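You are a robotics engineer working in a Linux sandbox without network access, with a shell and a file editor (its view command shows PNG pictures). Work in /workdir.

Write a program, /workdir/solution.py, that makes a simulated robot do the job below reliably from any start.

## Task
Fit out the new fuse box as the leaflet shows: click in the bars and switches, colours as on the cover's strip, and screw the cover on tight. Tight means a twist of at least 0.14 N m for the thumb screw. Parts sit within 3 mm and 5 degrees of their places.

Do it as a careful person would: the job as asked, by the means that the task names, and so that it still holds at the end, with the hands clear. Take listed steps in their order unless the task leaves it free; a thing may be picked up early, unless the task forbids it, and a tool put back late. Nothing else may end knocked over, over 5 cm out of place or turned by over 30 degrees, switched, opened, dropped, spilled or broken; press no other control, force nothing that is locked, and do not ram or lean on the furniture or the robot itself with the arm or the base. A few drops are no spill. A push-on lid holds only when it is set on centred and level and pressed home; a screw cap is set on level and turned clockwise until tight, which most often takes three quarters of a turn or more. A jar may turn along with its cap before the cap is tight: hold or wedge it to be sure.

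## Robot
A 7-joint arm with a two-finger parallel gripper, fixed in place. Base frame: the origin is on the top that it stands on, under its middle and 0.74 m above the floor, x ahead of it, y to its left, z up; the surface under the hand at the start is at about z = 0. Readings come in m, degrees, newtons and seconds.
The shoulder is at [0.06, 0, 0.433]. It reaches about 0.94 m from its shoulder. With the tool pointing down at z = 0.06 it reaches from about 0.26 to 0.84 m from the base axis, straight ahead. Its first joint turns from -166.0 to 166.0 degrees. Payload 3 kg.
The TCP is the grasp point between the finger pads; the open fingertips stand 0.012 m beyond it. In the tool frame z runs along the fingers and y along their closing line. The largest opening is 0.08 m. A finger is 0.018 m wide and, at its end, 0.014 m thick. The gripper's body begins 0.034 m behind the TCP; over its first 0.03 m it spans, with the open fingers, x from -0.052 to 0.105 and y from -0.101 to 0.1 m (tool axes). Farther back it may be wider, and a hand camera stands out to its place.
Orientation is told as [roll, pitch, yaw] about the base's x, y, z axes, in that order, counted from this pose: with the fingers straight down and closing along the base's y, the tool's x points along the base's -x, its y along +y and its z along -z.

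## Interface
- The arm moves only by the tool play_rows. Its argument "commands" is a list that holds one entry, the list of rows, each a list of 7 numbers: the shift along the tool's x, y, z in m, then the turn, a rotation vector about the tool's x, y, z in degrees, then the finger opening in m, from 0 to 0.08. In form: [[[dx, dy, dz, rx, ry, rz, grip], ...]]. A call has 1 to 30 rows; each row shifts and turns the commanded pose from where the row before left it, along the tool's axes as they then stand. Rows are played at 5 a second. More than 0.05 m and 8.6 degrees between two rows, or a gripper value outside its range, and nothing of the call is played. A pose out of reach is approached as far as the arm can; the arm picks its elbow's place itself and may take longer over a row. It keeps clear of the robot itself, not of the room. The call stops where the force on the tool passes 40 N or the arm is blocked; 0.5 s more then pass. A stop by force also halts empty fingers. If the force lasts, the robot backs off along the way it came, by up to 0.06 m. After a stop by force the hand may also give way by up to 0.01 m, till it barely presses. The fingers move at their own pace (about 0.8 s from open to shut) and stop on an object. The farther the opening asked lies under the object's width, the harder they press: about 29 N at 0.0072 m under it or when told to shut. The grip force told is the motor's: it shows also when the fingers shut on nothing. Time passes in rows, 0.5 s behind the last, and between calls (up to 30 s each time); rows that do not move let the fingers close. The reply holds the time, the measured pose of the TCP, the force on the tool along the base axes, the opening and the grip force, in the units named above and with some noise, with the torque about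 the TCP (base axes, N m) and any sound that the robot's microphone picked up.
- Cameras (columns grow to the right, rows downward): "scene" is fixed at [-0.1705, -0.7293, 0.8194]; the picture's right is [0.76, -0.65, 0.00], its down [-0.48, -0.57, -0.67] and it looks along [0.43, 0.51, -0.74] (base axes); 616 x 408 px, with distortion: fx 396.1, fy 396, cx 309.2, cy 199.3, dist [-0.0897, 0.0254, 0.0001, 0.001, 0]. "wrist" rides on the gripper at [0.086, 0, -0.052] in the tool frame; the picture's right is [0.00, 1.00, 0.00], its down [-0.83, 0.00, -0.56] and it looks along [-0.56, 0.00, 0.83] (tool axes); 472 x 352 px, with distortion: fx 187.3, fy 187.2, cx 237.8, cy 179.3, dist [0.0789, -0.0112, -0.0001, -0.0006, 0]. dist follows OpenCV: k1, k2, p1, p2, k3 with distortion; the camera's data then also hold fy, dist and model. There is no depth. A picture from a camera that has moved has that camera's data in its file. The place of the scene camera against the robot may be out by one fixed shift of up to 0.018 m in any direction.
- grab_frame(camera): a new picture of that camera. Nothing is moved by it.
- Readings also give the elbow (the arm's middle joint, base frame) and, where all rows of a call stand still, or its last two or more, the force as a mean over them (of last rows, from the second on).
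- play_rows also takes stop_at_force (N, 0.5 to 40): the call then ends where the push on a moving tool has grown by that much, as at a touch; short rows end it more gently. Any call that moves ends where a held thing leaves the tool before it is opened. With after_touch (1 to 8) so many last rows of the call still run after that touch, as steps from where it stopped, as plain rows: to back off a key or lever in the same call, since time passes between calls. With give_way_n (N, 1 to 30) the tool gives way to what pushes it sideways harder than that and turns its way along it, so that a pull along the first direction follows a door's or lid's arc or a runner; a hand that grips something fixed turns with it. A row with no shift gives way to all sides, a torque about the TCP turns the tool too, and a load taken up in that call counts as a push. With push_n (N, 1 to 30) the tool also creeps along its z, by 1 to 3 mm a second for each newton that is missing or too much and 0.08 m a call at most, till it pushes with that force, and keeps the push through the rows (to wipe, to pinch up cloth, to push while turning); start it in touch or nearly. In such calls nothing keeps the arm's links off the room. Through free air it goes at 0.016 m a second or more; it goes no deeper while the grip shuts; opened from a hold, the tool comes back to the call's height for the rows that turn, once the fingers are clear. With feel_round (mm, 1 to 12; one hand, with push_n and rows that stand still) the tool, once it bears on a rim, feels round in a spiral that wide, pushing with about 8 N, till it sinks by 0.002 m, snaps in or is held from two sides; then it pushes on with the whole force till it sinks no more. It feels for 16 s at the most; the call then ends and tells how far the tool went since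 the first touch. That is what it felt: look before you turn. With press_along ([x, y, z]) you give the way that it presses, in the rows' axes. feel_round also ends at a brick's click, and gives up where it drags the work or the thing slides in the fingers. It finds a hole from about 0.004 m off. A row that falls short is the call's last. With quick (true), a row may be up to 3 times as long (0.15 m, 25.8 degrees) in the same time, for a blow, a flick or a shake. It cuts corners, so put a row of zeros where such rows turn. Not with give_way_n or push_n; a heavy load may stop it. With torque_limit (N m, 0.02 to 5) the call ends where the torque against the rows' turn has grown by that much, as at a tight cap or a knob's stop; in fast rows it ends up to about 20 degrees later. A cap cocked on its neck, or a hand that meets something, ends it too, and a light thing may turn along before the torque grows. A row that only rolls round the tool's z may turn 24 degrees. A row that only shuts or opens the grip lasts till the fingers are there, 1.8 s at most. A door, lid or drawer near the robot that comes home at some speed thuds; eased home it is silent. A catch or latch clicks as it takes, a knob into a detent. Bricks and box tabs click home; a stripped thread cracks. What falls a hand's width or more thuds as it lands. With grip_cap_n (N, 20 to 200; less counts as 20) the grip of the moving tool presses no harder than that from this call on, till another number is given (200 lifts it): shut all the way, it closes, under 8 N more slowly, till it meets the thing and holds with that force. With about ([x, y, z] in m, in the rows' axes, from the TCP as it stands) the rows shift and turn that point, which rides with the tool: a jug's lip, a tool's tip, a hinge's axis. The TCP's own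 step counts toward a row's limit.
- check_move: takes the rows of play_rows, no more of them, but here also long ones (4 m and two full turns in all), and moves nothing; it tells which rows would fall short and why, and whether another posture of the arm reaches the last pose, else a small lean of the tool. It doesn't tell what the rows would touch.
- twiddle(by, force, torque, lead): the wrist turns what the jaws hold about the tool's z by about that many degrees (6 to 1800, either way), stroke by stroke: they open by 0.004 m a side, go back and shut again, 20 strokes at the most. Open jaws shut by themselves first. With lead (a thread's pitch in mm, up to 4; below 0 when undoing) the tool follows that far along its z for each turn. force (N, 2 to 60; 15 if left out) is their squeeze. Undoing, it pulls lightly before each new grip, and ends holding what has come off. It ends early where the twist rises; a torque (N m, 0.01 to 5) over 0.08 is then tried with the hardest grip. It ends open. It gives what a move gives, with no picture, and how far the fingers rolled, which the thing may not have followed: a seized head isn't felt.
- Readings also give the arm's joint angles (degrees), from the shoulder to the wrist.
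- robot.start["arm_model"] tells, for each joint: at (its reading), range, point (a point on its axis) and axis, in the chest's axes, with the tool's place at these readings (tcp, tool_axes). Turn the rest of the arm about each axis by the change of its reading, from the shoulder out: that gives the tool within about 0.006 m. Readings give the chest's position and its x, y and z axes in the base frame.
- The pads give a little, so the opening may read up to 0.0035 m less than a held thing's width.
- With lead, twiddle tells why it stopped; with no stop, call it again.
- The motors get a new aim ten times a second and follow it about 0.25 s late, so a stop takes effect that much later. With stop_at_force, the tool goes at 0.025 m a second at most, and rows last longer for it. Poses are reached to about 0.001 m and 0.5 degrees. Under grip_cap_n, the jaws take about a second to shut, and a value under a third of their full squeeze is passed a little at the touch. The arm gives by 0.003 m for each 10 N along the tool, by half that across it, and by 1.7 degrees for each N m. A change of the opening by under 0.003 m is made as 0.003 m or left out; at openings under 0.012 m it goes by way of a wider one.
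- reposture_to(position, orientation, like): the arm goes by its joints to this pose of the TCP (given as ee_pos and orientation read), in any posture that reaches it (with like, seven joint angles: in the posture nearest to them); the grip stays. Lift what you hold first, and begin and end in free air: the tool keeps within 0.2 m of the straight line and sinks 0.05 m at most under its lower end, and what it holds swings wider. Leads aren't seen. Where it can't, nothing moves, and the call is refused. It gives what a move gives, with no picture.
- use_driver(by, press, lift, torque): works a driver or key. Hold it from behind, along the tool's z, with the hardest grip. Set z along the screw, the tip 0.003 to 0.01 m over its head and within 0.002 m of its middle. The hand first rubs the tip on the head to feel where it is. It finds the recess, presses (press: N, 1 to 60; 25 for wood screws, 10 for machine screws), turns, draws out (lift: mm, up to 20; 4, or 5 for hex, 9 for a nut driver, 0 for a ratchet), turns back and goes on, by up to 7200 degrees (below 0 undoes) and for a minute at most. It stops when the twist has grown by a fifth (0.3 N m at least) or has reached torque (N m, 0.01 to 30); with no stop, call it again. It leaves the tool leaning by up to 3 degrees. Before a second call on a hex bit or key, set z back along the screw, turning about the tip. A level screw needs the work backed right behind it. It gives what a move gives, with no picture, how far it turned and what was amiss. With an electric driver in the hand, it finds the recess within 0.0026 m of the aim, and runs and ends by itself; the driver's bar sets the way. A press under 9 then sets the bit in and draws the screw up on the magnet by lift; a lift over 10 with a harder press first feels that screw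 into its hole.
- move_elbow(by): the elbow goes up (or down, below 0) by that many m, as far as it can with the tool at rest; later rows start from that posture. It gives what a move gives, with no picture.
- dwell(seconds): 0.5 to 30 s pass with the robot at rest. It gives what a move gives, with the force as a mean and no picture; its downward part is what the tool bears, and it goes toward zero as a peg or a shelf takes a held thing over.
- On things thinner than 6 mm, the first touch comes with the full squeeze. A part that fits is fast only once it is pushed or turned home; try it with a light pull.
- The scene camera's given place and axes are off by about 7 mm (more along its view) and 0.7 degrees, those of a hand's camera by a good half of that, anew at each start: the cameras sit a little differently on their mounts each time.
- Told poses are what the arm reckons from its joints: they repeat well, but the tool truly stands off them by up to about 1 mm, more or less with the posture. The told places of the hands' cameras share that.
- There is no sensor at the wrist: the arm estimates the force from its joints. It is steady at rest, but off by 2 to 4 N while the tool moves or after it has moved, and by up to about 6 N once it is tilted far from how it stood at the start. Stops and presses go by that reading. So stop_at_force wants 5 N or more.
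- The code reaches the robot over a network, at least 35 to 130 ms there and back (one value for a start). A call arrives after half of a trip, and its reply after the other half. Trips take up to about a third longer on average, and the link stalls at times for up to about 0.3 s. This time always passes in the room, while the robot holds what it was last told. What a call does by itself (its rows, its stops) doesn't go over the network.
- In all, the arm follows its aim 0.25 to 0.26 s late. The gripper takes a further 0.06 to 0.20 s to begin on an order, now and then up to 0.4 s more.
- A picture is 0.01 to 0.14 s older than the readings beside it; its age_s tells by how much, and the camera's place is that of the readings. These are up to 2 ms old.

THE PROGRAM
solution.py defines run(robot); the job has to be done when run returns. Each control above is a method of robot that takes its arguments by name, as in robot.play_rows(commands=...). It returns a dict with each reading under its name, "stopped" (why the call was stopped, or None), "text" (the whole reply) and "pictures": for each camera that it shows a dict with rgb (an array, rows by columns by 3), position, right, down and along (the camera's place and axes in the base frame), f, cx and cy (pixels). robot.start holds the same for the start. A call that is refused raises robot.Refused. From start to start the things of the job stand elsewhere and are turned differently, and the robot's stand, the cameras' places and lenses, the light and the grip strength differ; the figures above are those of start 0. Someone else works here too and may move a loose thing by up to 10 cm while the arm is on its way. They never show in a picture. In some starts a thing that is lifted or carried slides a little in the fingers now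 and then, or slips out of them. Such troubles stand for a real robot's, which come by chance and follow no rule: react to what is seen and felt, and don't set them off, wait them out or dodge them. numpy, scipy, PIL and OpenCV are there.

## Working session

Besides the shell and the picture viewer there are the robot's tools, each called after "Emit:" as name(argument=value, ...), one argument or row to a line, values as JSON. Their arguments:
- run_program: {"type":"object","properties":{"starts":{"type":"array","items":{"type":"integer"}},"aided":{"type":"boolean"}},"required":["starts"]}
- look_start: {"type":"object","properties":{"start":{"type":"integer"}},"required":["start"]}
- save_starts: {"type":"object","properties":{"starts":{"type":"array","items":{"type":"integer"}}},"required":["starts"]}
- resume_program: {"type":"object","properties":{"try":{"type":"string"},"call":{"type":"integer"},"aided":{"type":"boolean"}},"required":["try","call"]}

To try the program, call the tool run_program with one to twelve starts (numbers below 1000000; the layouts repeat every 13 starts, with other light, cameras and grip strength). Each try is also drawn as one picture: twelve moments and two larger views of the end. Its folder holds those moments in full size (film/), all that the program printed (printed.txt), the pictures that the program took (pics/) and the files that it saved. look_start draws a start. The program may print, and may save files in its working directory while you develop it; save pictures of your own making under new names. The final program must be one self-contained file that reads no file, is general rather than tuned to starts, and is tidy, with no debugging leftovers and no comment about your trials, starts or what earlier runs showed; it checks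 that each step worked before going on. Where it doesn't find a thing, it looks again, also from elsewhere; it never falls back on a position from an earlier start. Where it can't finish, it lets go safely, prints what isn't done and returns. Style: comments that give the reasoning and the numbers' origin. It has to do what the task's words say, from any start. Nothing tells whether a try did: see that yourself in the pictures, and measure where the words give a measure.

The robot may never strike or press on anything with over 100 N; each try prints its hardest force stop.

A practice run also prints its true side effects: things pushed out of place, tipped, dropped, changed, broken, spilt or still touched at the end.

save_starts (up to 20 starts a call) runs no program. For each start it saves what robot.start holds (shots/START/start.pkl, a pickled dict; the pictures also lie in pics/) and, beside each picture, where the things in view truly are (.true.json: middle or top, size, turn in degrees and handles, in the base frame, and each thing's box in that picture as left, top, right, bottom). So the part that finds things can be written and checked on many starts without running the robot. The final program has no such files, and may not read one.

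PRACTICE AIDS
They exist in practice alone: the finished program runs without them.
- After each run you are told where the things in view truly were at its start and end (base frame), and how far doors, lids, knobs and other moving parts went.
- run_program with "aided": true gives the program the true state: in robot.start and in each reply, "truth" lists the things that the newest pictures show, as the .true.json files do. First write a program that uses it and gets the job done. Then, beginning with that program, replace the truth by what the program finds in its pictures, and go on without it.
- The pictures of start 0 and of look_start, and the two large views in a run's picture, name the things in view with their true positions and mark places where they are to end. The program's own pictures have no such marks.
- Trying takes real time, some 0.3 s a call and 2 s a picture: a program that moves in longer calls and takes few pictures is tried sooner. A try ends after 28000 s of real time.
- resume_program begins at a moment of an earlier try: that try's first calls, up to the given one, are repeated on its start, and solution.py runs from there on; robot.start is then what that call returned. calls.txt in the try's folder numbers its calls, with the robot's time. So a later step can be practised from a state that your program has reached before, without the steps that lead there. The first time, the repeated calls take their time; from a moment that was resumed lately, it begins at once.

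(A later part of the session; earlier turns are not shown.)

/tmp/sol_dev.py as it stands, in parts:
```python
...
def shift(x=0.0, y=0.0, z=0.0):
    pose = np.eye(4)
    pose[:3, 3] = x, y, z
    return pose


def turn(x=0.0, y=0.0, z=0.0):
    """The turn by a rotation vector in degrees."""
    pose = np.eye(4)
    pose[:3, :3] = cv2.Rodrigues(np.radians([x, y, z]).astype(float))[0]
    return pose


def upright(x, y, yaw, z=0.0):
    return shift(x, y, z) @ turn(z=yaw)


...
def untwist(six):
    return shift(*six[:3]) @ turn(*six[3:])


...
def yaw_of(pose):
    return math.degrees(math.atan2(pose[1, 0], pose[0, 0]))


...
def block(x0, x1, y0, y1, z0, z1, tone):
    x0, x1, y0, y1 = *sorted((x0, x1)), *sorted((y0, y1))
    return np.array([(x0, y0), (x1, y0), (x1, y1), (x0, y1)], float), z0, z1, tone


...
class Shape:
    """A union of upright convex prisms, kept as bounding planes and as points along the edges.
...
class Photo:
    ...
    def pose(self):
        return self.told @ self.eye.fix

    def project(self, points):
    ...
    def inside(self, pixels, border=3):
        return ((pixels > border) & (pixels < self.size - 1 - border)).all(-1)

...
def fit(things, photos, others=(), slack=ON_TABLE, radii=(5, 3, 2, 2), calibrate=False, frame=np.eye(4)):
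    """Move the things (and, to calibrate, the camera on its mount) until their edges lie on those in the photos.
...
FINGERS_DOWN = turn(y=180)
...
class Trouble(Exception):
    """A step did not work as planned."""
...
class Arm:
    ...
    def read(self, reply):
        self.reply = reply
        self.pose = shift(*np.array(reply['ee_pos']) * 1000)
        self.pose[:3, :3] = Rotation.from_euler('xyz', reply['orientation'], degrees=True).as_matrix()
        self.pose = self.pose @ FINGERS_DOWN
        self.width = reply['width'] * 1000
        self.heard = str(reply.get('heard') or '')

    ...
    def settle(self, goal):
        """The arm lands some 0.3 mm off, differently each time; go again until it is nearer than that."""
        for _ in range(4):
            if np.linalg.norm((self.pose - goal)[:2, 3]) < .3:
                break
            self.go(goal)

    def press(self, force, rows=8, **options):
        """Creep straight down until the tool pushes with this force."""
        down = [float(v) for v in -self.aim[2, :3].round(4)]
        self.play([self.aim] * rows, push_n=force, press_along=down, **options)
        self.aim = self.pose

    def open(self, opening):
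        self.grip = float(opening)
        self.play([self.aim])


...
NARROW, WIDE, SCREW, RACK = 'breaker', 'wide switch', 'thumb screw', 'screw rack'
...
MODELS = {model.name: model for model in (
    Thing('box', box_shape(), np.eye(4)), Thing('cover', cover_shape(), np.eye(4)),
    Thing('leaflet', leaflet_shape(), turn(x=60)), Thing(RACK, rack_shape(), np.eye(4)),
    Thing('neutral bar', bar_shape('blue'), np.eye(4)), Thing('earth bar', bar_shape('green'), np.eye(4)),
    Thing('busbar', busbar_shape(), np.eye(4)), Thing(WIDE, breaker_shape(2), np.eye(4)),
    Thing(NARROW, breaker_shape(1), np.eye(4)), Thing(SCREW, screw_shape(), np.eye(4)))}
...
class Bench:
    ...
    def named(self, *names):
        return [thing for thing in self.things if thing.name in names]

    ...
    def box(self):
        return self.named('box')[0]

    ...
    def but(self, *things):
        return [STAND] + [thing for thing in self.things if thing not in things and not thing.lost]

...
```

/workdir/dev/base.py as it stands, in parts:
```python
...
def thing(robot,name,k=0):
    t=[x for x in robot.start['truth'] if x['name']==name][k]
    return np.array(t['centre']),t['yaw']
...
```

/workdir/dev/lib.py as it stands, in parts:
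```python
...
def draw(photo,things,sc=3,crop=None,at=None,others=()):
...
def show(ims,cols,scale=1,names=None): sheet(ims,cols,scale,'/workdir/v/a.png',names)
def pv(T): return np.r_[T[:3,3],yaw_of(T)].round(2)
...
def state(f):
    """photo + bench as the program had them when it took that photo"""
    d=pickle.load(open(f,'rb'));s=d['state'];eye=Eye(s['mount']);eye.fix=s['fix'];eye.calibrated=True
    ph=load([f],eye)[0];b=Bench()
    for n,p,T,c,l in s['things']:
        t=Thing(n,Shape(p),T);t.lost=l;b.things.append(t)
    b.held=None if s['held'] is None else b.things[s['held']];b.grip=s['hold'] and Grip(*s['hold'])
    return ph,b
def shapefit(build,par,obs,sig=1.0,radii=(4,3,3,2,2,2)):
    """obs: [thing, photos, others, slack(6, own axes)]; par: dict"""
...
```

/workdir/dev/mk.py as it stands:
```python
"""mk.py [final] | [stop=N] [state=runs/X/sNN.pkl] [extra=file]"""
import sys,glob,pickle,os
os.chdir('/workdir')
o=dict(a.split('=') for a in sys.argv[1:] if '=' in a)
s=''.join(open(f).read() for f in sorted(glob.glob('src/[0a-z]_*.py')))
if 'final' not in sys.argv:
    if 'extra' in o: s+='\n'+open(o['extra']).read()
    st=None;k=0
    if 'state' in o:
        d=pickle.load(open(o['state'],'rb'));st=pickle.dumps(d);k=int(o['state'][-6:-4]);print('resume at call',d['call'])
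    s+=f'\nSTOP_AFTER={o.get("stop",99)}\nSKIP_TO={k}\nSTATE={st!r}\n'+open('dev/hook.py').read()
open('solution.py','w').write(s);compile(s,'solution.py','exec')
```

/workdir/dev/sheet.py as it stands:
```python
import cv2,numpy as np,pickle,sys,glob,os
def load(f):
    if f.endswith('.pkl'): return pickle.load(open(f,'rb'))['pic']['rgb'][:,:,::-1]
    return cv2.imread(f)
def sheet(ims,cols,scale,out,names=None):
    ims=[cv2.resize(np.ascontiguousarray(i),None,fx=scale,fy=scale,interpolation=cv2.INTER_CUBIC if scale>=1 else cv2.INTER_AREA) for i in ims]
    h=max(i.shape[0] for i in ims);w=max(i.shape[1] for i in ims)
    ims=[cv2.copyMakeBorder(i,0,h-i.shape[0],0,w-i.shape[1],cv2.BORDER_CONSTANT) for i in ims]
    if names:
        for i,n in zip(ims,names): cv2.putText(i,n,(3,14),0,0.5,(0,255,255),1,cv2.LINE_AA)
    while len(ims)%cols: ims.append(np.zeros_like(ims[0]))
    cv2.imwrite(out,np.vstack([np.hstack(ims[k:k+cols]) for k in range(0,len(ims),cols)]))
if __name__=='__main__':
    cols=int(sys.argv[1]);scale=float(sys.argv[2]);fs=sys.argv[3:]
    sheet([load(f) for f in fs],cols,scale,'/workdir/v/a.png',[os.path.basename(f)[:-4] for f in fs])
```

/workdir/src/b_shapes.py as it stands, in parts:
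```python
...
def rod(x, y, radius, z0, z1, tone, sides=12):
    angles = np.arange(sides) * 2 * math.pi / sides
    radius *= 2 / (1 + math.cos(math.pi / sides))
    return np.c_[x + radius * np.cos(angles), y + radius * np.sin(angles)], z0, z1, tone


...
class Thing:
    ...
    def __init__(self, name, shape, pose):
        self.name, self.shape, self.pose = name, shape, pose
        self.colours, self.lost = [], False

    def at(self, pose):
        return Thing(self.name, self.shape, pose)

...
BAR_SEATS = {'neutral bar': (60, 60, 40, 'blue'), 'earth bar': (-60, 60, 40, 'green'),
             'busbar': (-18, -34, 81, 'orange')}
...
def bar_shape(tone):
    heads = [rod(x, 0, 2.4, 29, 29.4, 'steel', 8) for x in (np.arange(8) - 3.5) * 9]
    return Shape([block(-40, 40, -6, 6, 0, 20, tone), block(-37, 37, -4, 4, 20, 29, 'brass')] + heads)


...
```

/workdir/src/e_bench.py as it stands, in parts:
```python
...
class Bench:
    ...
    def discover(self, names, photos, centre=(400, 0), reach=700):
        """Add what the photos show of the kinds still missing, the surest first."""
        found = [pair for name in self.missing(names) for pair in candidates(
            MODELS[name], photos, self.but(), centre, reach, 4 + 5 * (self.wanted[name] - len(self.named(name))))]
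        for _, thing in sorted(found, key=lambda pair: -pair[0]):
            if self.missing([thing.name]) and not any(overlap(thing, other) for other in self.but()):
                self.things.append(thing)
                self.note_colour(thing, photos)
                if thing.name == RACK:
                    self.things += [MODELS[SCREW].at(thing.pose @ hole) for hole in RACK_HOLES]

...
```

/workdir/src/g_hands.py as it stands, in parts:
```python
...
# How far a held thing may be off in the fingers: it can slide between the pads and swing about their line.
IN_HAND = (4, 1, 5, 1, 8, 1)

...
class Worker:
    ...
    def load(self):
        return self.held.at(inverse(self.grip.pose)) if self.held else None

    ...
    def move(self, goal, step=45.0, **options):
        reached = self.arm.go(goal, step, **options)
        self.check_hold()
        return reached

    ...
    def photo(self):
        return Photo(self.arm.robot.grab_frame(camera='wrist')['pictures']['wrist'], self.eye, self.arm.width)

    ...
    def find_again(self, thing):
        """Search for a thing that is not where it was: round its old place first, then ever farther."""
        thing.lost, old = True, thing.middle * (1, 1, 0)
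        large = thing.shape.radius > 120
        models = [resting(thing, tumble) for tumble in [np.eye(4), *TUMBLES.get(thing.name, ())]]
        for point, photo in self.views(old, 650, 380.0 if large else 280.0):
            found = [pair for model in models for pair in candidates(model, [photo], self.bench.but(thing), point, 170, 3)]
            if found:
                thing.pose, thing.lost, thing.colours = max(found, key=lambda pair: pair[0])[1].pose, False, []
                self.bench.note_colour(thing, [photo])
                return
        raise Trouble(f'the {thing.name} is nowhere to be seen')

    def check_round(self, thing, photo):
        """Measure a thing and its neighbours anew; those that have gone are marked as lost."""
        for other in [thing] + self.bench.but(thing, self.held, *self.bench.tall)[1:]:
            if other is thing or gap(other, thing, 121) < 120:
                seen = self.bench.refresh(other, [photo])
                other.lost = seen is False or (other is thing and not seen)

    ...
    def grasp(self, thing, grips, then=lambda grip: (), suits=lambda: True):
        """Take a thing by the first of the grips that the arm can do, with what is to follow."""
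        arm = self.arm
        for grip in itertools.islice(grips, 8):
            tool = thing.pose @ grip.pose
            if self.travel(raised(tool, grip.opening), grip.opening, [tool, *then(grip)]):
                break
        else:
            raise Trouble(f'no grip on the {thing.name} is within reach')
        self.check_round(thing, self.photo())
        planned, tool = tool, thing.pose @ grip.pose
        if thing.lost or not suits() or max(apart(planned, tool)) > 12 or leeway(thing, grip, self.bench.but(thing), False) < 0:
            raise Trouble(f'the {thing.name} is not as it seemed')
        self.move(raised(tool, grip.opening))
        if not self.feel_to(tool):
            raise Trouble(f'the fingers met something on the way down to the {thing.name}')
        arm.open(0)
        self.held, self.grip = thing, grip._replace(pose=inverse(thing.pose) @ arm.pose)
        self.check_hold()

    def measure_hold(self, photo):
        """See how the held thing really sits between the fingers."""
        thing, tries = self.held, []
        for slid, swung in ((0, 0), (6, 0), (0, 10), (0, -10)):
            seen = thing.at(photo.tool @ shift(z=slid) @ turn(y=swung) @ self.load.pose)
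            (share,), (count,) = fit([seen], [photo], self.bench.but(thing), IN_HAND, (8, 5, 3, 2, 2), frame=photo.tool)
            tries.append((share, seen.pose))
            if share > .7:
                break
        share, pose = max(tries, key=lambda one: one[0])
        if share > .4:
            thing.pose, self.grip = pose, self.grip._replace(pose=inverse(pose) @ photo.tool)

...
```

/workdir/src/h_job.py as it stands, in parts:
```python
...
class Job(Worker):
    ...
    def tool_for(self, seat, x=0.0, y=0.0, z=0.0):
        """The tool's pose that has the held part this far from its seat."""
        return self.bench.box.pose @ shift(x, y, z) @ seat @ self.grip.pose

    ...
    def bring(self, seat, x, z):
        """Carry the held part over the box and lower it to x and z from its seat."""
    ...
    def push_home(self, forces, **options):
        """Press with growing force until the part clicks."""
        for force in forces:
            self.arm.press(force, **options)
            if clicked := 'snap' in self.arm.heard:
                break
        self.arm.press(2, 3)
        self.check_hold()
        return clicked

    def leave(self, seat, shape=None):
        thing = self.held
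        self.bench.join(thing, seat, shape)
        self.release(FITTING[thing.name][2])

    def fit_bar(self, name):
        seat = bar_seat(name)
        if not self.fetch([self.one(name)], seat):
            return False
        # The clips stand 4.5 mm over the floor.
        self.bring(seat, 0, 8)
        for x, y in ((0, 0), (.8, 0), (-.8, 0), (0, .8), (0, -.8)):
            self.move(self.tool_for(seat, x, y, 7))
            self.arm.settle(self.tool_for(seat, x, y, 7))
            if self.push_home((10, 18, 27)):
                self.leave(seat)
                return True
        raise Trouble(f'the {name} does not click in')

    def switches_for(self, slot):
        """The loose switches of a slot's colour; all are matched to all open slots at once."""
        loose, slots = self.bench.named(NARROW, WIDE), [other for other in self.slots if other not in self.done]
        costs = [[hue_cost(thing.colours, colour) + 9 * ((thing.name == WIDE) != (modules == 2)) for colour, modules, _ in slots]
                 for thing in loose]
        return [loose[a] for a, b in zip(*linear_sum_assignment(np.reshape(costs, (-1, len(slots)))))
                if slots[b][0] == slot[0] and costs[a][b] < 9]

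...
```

View /workdir/v/a.png

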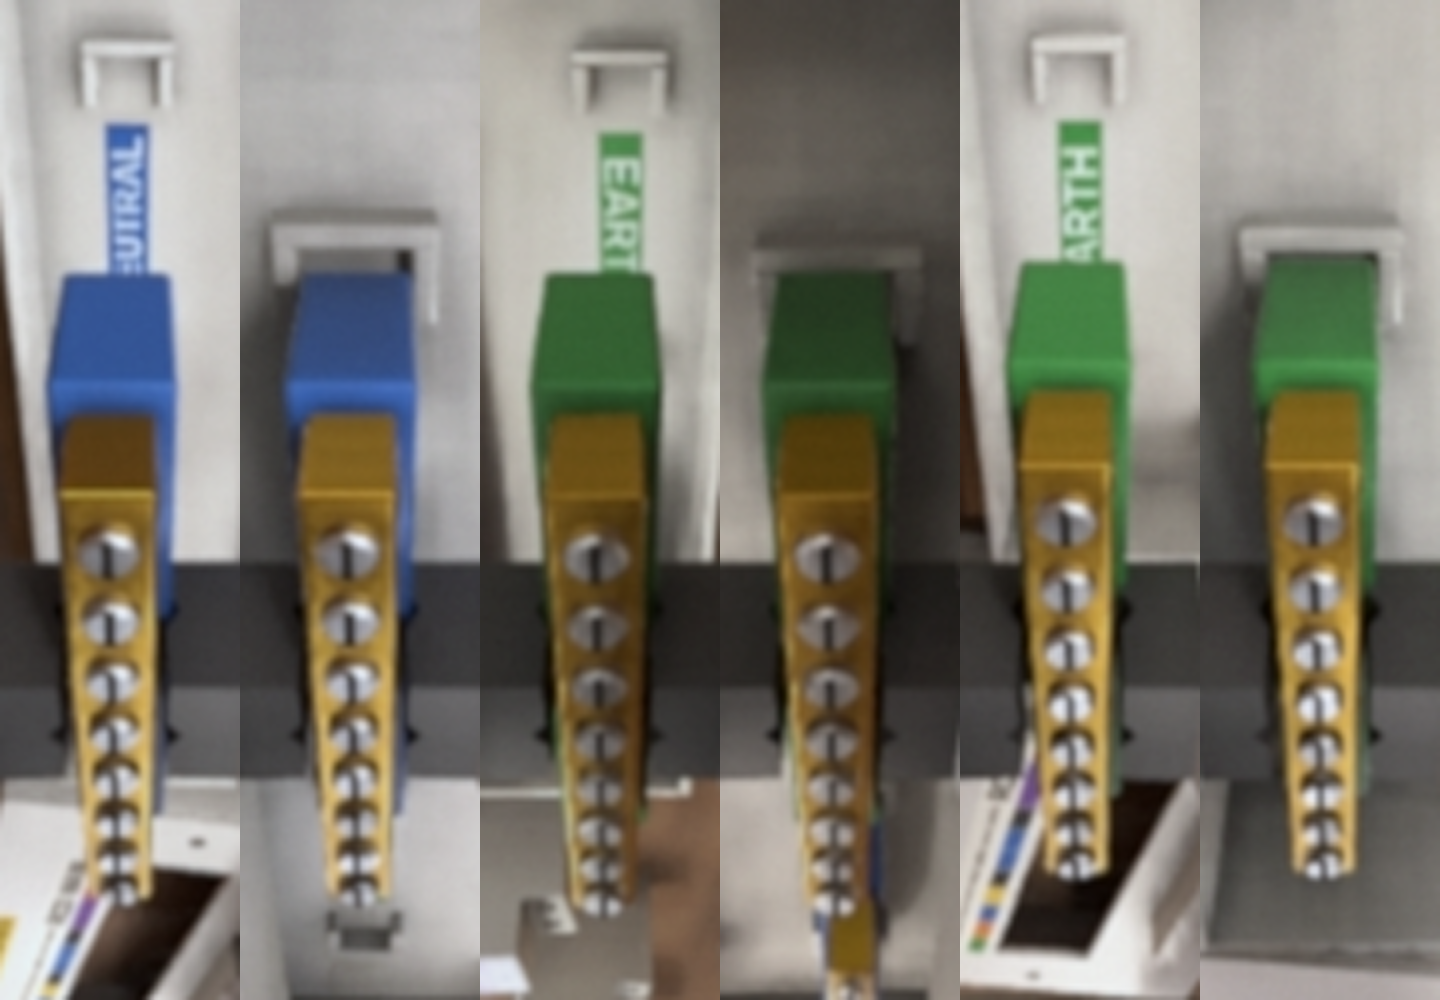

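```bash
cd /workdir/dev && cat > t16.py <<'E'
from lib import *
R='/workdir/runs/011_start11/'
fix=untwist([3.37,1.18,5.99,.09,-.1,.03])
def build(L,W,H,l,w,h,tone='blue'):
    return Shape([block(-L,L,-W,W,0,H,tone),block(-l,l,-w,w,H,h,'brass')])
for nm,tone,tab,held in (('neutral bar','blue',54,((60,23),(63,23))),('earth bar','green',74,((80,23),(83,23),(145,26.5),(148,26.5)))):
    obs=[]
    for f in sorted(glob.glob(R+'p*.pkl')):
        k=int(f[-8:-4])
        if k<46: continue
        ph,b=state(f);b.box.shape=MODELS['box'].shape;ph.eye.fix=fix
        if k<=tab or k==139 and nm=='earth bar':
            t=b.named(nm)[0];t.pose=upright(*t.pose[:2,3],yaw_of(t.pose));obs.append([t,[ph],b.but(t),(3,3,.5,.2,.2,2)])
        for kk,z in held:
            if k==kk:
                t=b.named(nm)[0];t.pose=ph.tool@FINGERS_DOWN@shift(z=-z);obs.append([t,[ph],b.but(t),(1,1,.7,.5,.5,.5)])
    st=shapefit(lambda **k:build(tone=tone,**k),dict(L=40,W=6,H=20,l=37,w=4,h=29),obs,sig=.7);print(st[-4:])
E
python t16.py; grep -n "twiddle\|screw" -i ../runs/00[2-9]*/printed.txt | head -5; cat ../runs/011_start11/calls.txt | sed -n '60,66p' | cut -c1-200
```

```text
L=40.22(0.26) W=5.91(0.06) H=20.00(0.24) l=37.01(0.29) w=4.00(0.05) h=28.97(0.24)
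hit [0.75 0.89 0.53 0.93 0.86]
[[ 1.28 -1.15 -0.03  0.01 -0.    0.28]
 [ 0.29 -1.09  0.13 -0.05 -0.    0.17]
 [ 0.02  0.42 -0.66  0.16 -0.14 -0.1 ]
 [-0.17  0.41 -0.43  0.15 -0.25 -0.15]]
L=39.90(0.21) W=5.96(0.04) H=19.95(0.22) l=36.89(0.20) w=4.11(0.04) h=29.13(0.23)
hit [0.81 0.   0.93 0.83 1.   0.76 0.92 0.81 0.75 0.93 0.78]
[[-0.7   0.76 -0.18 -0.2   0.08  0.38]
 [-2.61 -0.68  0.2  -0.03 -0.01  0.73]
 [ 0.12  0.49 -0.77  0.24 -0.06  0.08]
 [-0.45  0.22 -0.42  0.07  0.06 -0.38]]
../runs/003_start1/printed.txt:2:[{'name': 'back box', 'centre': [0.232, -0.077, 0.038], 'size': [0.335, 0.2, 0.076], 'yaw': -91.0, 'tilt': 0, 'foot_top_z': [0.0, 0.076]}, {'name': 'front cover', 'centre': [0.18, 0.33, 0.025], 'size': [0.3, 0.17, 0.05], 'yaw': -69.0, 'tilt': 0, 'foot_top_z': [0.0, 0.05]}, {'name': 'busbar', 'centre': [0.404, -0.108, 0.012], 'size': [0.162, 0.012, 0.023], 'yaw': -86.0, 'tilt': 0, 'foot_top_z': [0.0, 0.023]}, {'name': 'earth bar', 'centre': [0.369, 0.19, 0.015], 'size': [0.08, 0.012, 0.03], 'yaw': -126.0, 'tilt': 0, 'foot_top_z': [0.0, 0.03]}, {'name': 'neutral bar', 'centre': [0.375, 0.279, 0.015], 'size': [0.08, 0.012, 0.03], 'yaw': -116.0, 'tilt': 0, 'foot_top_z': [0.0, 0.03]}, {'name': 'mains isolator', 'centre': [0.157, -0.307, 0.035], 'size': [0.036, 0.082, 0.07], 'yaw': -89.0, 'tilt': 0, 'foot_top_z': [0.0, 0.07]}, {'name': 'trip unit', 'centre': [0.309, -0.297, 0.035], 'size': [0.036, 0.082, 0.07], 'yaw': -102.0, 'tilt': 0, 'foot_top_z': [0.0, 0.07]}, {'name': 'black circuit breaker', 'centre': [0.441, -0.38, 0.035], 'size': [0.018, 0.082, 0.07], 'yaw': -83.0, 'tilt': 0, 'foot_top_z': [0.0, 0.07]}, {'name': 'blue circuit breaker', 'centre': [0.207, -0.362, 0.035], 'size': [0.018, 0.082, 0.07], 'yaw': -91.0, 'tilt': 0, 'foot_top_z': [0.0, 0.07]}, {'name':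 'blue circuit breaker', 'centre': [0.388, -0.507, 0.035], 'size': [0.018, 0.082, 0.07], 'yaw': -69.0, 'tilt': 0, 'foot_top_z': [0.0, 0.07]}, {'name': 'black circuit breaker', 'centre': [0.172, -0.446, 0.035], 'size': [0.018, 0.082, 0.07], 'yaw': -82.0, 'tilt': 0, 'foot_top_z': [0.0, 0.07]}, {'name': 'yellow circuit breaker', 'centre': [0.331, -0.375, 0.035], 'size': [0.018, 0.082, 0.07], 'yaw': -91.0, 'tilt': 0, 'foot_top_z': [0.0, 0.07]}, {'name': 'blue circuit breaker', 'centre': [0.222, -0.53, 0.035], 'size': [0.018, 0.082, 0.07], 'yaw': -66.0, 'tilt': 0, 'foot_top_z': [0.0, 0.07]}, {'name': 'orange circuit breaker', 'centre': [0.293, -0.447, 0.035], 'size': [0.018, 0.082, 0.07], 'yaw': -98.0, 'tilt': 0, 'foot_top_z': [0.0, 0.07]}, {'name': 'green circuit breaker', 'centre': [0.168, -0.4, 0.035], 'size': [0.018, 0.082, 0.07], 'yaw': -85.0, 'tilt': 0, 'foot_top_z': [0.0, 0.07]}, {'name': 'thumb screw', 'centre': [0.457, -0.184, 0.023], 'size': [0.022, 0.022, 0.029], 'yaw': -75.0, 'tilt': 0, 'foot_top_z': [0.008, 0.037]}]
60 149.8 s grab_frame
61 150.7 s play_rows
62 155.5 s play_rows
63 155.5 s grab_frame
64 156.4 s play_rows
65 158.5 s play_rows
66 160.7 s play_rows
```

```bash
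cd /workdir && python - <<'E'
p='src/b_shapes.py';s=open(p).read()
s=s.replace("    heads = [rod(x, 0, 2.4, 29, 29.4, 'steel', 8) for x in (np.arange(8) - 3.5) * 9]\n","").replace("20, 29, 'brass')] + heads)","20, 29, 'brass')])")
open(p,'w').write(s)
p='src/g_hands.py';s=open(p).read()
s=s.replace("IN_HAND = (4, 1, 5, 1, 8, 1)","IN_HAND = (1.5, 1, 2.5, 1, 2, 1)")
s=s.replace("""        for slid, swung in ((0, 0), (6, 0), (0, 10), (0, -10)):
            seen = thing.at(photo.tool @ shift(z=slid) @ turn(y=swung) @ self.load.pose)
            (share,), (count,) = fit([seen], [photo], self.bench.but(thing), IN_HAND, (8, 5, 3, 2, 2), frame=photo.tool)
            tries.append((share, seen.pose))
            if share > .7:
                break
""","""        for slid, swung in ((0, 0), (4, 0), (8, 0), (0, 8), (0, -8)):
            seen = thing.at(photo.tool @ shift(z=slid) @ turn(y=swung) @ self.load.pose)
            (share,), _ = fit([seen], [photo], self.bench.but(thing), IN_HAND, (8, 5, 3, 2, 2), frame=photo.tool)
            tries.append((share - .04 * bool(tries), seen.pose))
""")
s=s.replace("other.lost = seen is False or (other is thing and not seen)","other.lost = seen is False or (other is thing and not seen and not thing.fresh)")
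s=s.replace("                thing.pose, thing.lost, thing.colours = max(found","                thing.fresh = True\n                thing.pose, thing.lost, thing.colours = max(found")
s=s.replace("        planned, tool = tool, thing.pose @ grip.pose\n","        planned, tool, thing.fresh = tool, thing.pose @ grip.pose, False\n")
open(p,'w').write(s)
p='src/b_shapes.py';s=open(p).read()
s=s.replace("self.colours, self.lost = [], False","self.colours, self.lost, self.fresh = [], False, False")
open(p,'w').write(s)
p='src/e_bench.py';s=open(p).read()
s=s.replace("""                self.things.append(thing)
                self.note_colour""","""                # A bar looks the same from both ends; as it is laid out, it points the way that the box does.
                if thing.name in BAR_SEATS and thing.pose[:3, 0] @ self.box.pose[:3, 0] < 0:
                    thing.pose = thing.pose @ turn(z=180)
                self.things.append(thing)
                self.note_colour""")
open(p,'w').write(s)
p='src/h_job.py';s=open(p).read()
a=s.index("        # The clips stand 4.5");b=s.index("    def switches_for")
s=s[:a]+'''        # The clips stand 6 mm over the floor and leave 0.6 mm all round.
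        for _ in range(3):
            self.bring(seat, 0, 8)
            self.move(self.tool_for(seat, z=7))
            self.arm.settle(self.tool_for(seat, z=7))
            if self.push_home((8, 18, 28), feel_round=3):
                self.leave(seat)
                return True
        raise Trouble(f'the {name} does not click in')

'''+s[b:]
s=s.replace("""            self.arm.press(force, **options)
            if clicked""","""            self.arm.press(force, **options)
            options = {}
            if clicked""")
open(p,'w').write(s)
E
python dev/mk.py
```

```text
(no output)
```

Emit:
run_program(
  starts=[11],
)

```text
start 11: the program ran to its end; ended at 218 s after 105 calls; force stops 0; side effects: none; picture: runs/012_start11/film.png
truly, at the start (base frame, m): back box middle [0.338, 0.251, 0.038], turned 5.0 degrees; front cover middle [-0.02, 0.281, 0.025], turned -8.0 degrees; busbar middle [0.356, 0.42, 0.012], turned -7.0 degrees; earth bar middle [0.151, 0.447, 0.015], turned -17.0 degrees; neutral bar middle [0.053, 0.475, 0.015], turned -1.0 degrees; mains isolator middle [0.589, 0.138, 0.035], turned -16.0 degrees; trip unit middle [0.597, 0.274, 0.035], turned 12.0 degrees; black circuit breaker middle [0.648, 0.443, 0.035], turned 18.0 degrees; blue circuit breaker middle [0.66, 0.151, 0.035], turned -3.0 degrees; blue circuit breaker middle [0.838, 0.336, 0.035], turned 14.0 degrees; black circuit breaker middle [0.745, 0.183, 0.035], turned -15.0 degrees; yellow circuit breaker middle [0.668, 0.316, 0.035], turned -7.0 degrees; blue circuit breaker middle [0.793, 0.33, 0.035], turned 0.0 degrees; orange circuit breaker middle [0.723, 0.444, 0.035], turned -25.0 degrees; green circuit breaker middle [0.699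, 0.209, 0.035], turned 0.0 degrees; thumb screw middle [0.535, 0.451, 0.023], turned 1.0 degrees
truly, at the end (base frame, m): back box middle [0.339, 0.251, 0.038], turned 5.0 degrees; front cover middle [-0.02, 0.281, 0.025], turned -8.0 degrees; busbar middle [0.356, 0.42, 0.012], turned -7.0 degrees; earth bar middle [0.19, 0.404, 0.006], turned -14.0 degrees; neutral bar middle [0.393, 0.316, 0.033], turned 5.0 degrees; mains isolator middle [0.589, 0.138, 0.035], turned -16.0 degrees; trip unit middle [0.597, 0.274, 0.035], turned 12.0 degrees; black circuit breaker middle [0.648, 0.443, 0.035], turned 18.0 degrees; blue circuit breaker middle [0.66, 0.151, 0.035], turned -3.0 degrees; blue circuit breaker middle [0.838, 0.336, 0.035], turned 14.0 degrees; black circuit breaker middle [0.745, 0.183, 0.035], turned -15.0 degrees; yellow circuit breaker middle [0.668, 0.316, 0.035], turned -7.0 degrees; blue circuit breaker middle [0.793, 0.33, 0.035], turned 0.0 degrees; orange circuit breaker middle [0.723, 0.444, 0.035], turned -25.0 degrees; green circuit breaker middle [0.699, 0.209, 0.035], turned 0.0 degrees; thumb screw middle [0.535, 0.451, 0.023], turned 1.0 degrees
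Not done: the earth bar and all after it, because there is no way to move the earth bar to a free spot.
```

```bash
cd /workdir && cut -c1-330 runs/012_start11/log.txt | grep -v ' photo$' | head -80
```

```text
   0  survey
  30   complete  [,,]
  48   fix [ 2.9  0.9  6.   0.1 -0.1  0. ] cpu 110
  48   box@[338.2 250.8   0.    0.    0.    5.1] 
  48   leaflet@[343.7 526.9   0.   60.   -2.6  -4.5] 
  48   cover@[-19.6 280.1  -0.   -0.   -0.   -7.6] 
  48   busbar@[355.6 419.4   0.    0.   -0.   -7. ] 
  48   wide switch@[596.7 272.8   0.   -0.    0.   11.9] purple
  48   breaker@[647.8 442.4  -0.   -0.    0.   18.5] black
  48   screw rack@[559.9 450.4  -0.    0.   -0.    0.8] 
  48   thumb screw@[534.9 450.    8.    0.   -0.    0.8] 
  48   thumb screw@[584.9 450.8   8.    0.   -0.    0.8] 
  48   earth bar@[150.6 447.3   0.   -0.   -0.  -16.3] 
  48   wide switch@[588.4 137.4   0.   -0.    0.  -16.2] red
  48   neutral bar@[ 51.7 474.7   0.   -0.   -0.   -1. ] 
  48   breaker@[837.7 335.1   0.   -0.   -0.   13.7] blue
  48   breaker@[550.9 565.    0.   -0.   -0.   -9.5] black
  48   breaker@[698.7 207.8  -0.   -0.    0.   -0.5] green
  48   breaker@[722.7 443.1   0.    0.    0.  -25. ] orange
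  48   breaker@[792.7 329.4   0.   -0.    0.   -0.6] blue
  48   breaker@[667.2 314.8   0.    0.    0.   -7.2] yellow
  48   breaker@[743.8 181.6  -0.   -0.   -0.  -15.3] black
  48  === step 1 clock 134.2 cpu 110
  49  read_cover
  49   complete [cover]
  55   ['green', 'orange', 'blue', 'yellow', 'black', 'blue', 'blue', 'black', 'purple', 'red']
  55  === step 2 clock 145.1 cpu 110
  56  place_box
  56   merit 25 box@[338.2 250.8   0.    0.    0.    5.1]
  56  === step 3 clock 146.1 cpu 110
  57  fit_bar neutral bar
  57   complete [neutral bar]
  57   grasp neutral bar@[ 51.7 474.7   0.   -0.   -0.   -1. ]   
  60    TROUBLE the neutral bar is not as it seemed
  61  find_again neutral bar@[ 51.7 474.7   0.   -0.   -0.   -1. ]
  64   found neutral bar@[ 52.6 475.2   0.   -0.   -0.   -1. ]
  64  fit_bar neutral bar
  64   complete [neutral bar]
  64   grasp neutral bar@[ 52.6 475.2   0.   -0.   -0.   -1. ]   
  69    > play_ro {'stop_at_force': 9} [ 52.3 475.5  22.5] F [-0.6, 1.0, 1.3] w 28.0   
  70    grip [ -0.3   0.3  22.6   0.3   0.2 179.8] w 11.3 q [82.7, 43.7, 3.7, 131.3, -24.7, 5.6, -68.9]
  70   bring [60.  60.  17.5  0.   0.   0. ] 0 8
  73    hold [(0.93, 96), (0.87, 99), (0.74, 107), (0.81, 93), (0.82, 88)] [   0.4   -0.    23.2   -0.3    0.4 -180. ]
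  73    refresh box True [(0.9, 368)] moved [-0.2 -0.2  0.  -0.  -0.   0. ]
  75    > play_ro {'stop_at_force': 9} [392.6 316.7  49.7] F [-1.1, 0.2, 0.7] w 11.3   
  76    hold [(0.94, 94), (0.86, 84), (0.56, 91), (0.7, 71), (0.75, 93)] [   0.4   -0.1   23.1    0.2    1.4 -179.8]
  76    refresh box True [(0.82, 55)] moved [-0.   0.2  0.  -0.  -0.   0. ]
  81   push_home [8,18,28]
  82    > play_ro {'push_n': 8, 'feel_round': 3} [393.1 315.7  40.4] F [-1.3, 1.1, 2.0] w 11.3 STOP stopped in row 8: it sank and bears again, or is held from two sides; the commanded pose is now the measured o HEARD snap clock: 189.7
ee_pos: [0.3931, 0.3157, 0.0404]
orientation: [-0.1, -0.2, -175.2]
ft_force: [-1.3, 1.1, 2.0]
mean force: [-1.43, 0.0, 7.79]
ft_torque: [0.03, -0.13, -0.04]
width: 0.0113
grasp_force: 32.6
joint angles: [34.1, 39.8, 4.1, 135.7, -27.3, 5.2, -120.3]
elbow: [0.276, 0.1539, 0.623]
joints allow a turn about the tool's z of: [310.0, -120.0]
the tool went since the first touch: [0.0006, -0.0
  83    > play_ro {'push_n': 2} [393.1 315.7  40.4] F [-1.6, 0.8, 1.3] w 11.3   
  83    clicked [60.2 59.5 17.3 -0.8  0.3 -0.5]
  85  === step 4 clock 193.7 cpu 112
  86  fit_bar earth bar
  86   complete [earth bar]
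  86   grasp earth bar@[151.2 446.6   0.    0.   -0.  -16.3]   
  89    refresh box True [(1.0, 42)] moved [-0.  -1.1 -0.  -0.  -0.  -0.3]
  91    > play_ro {'stop_at_force': 9} [150.9 446.9  23. ] F [-1.9, 0.7, 1.9] w 28.3   
  92    grip [   0.    -0.    22.7    0.    -0.2 -179.8] w 11.3 q [72.5, 42.6, 1.7, 135.0, -22.6, 2.8, -67.1]
  92   bring [-60.   60.   17.5   0.    0.    0. ] 0 8
  94    > play_ro {} [220.4 382.3 130.4] F [-1.7, 0.9, 1.1] w 0.0 STOP stopped in row 7: the held thing left the tool; the commanded pose is now the measured one HEARD thud 
  94    TROUBLE the earth bar is not in the fingers
  95  find_again earth bar@[220.3 382.5 107.7   0.3   0.1  -6.6]
  98   found earth bar@[193.7 417.7   6.   89.5 -11.4 -11.4]
  98  fit_bar earth bar
  98   complete [earth bar]
  98   make_way earth bar@[193.7 417.7   6.   89.5 -11.4 -11.4] [273.2 304.4  17.6   0.    0.    4.9]
  98    set_aside earth bar@[193.7 417.7   6.   89.5 -11.4 -11.4] [273.2 304.4  17.6   0.    0.    4.9] []
  98     TROUBLE there is no way to move the earth bar to a free spot
  99  fit_bar earth bar
```

```bash
cd /workdir/dev && cat > t16.py <<'E'
from lib import *
R='/workdir/runs/012_start11/'
ph0,b=state(R+'p0060.pkl')
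P=load([f for f in sorted(glob.glob(R+'p*.pkl')) if int(f[-8:-4])<=48],ph0.eye)
t=[t for t in b.named(NARROW) if t.pose[1,3]>550][0]
ims=[]
for p in P:
    if p.inside(p.project(t.middle),10):
        u=t.at(t.pose);print(p.name,fit([u],[p],b.but(t),radii=(2,)));ims.append(draw(p,[t],sc=3,crop=400,others=b.but(t)))
t=b.named('neutral bar')[0];u=t.at(t.pose);print(fit([u],[ph0],b.but(t),(5,5,.02,.02,.02,4),(8,5,3,2,2)),pv(u.pose))
ims.append(draw(ph0,[u],sc=4,crop=400,others=b.but(t)))
show(ims,4,1)
E
python t16.py
```

```text
p0004 (array([0.55]), array([11.]))
p0006 (array([0.]), array([0.]))
p0008 (array([0.67]), array([9.]))
p0010 (array([0.83]), array([12.]))
p0027 (array([0.64]), array([11.]))
p0033 (array([0.]), array([0.]))
p0036 (array([0.46]), array([41.]))
p0045 (array([0.46]), array([13.]))
p0048 (array([0.]), array([0.]))
(array([0.47]), array([138.])) [ 51.86 474.33   0.    -0.49]
```

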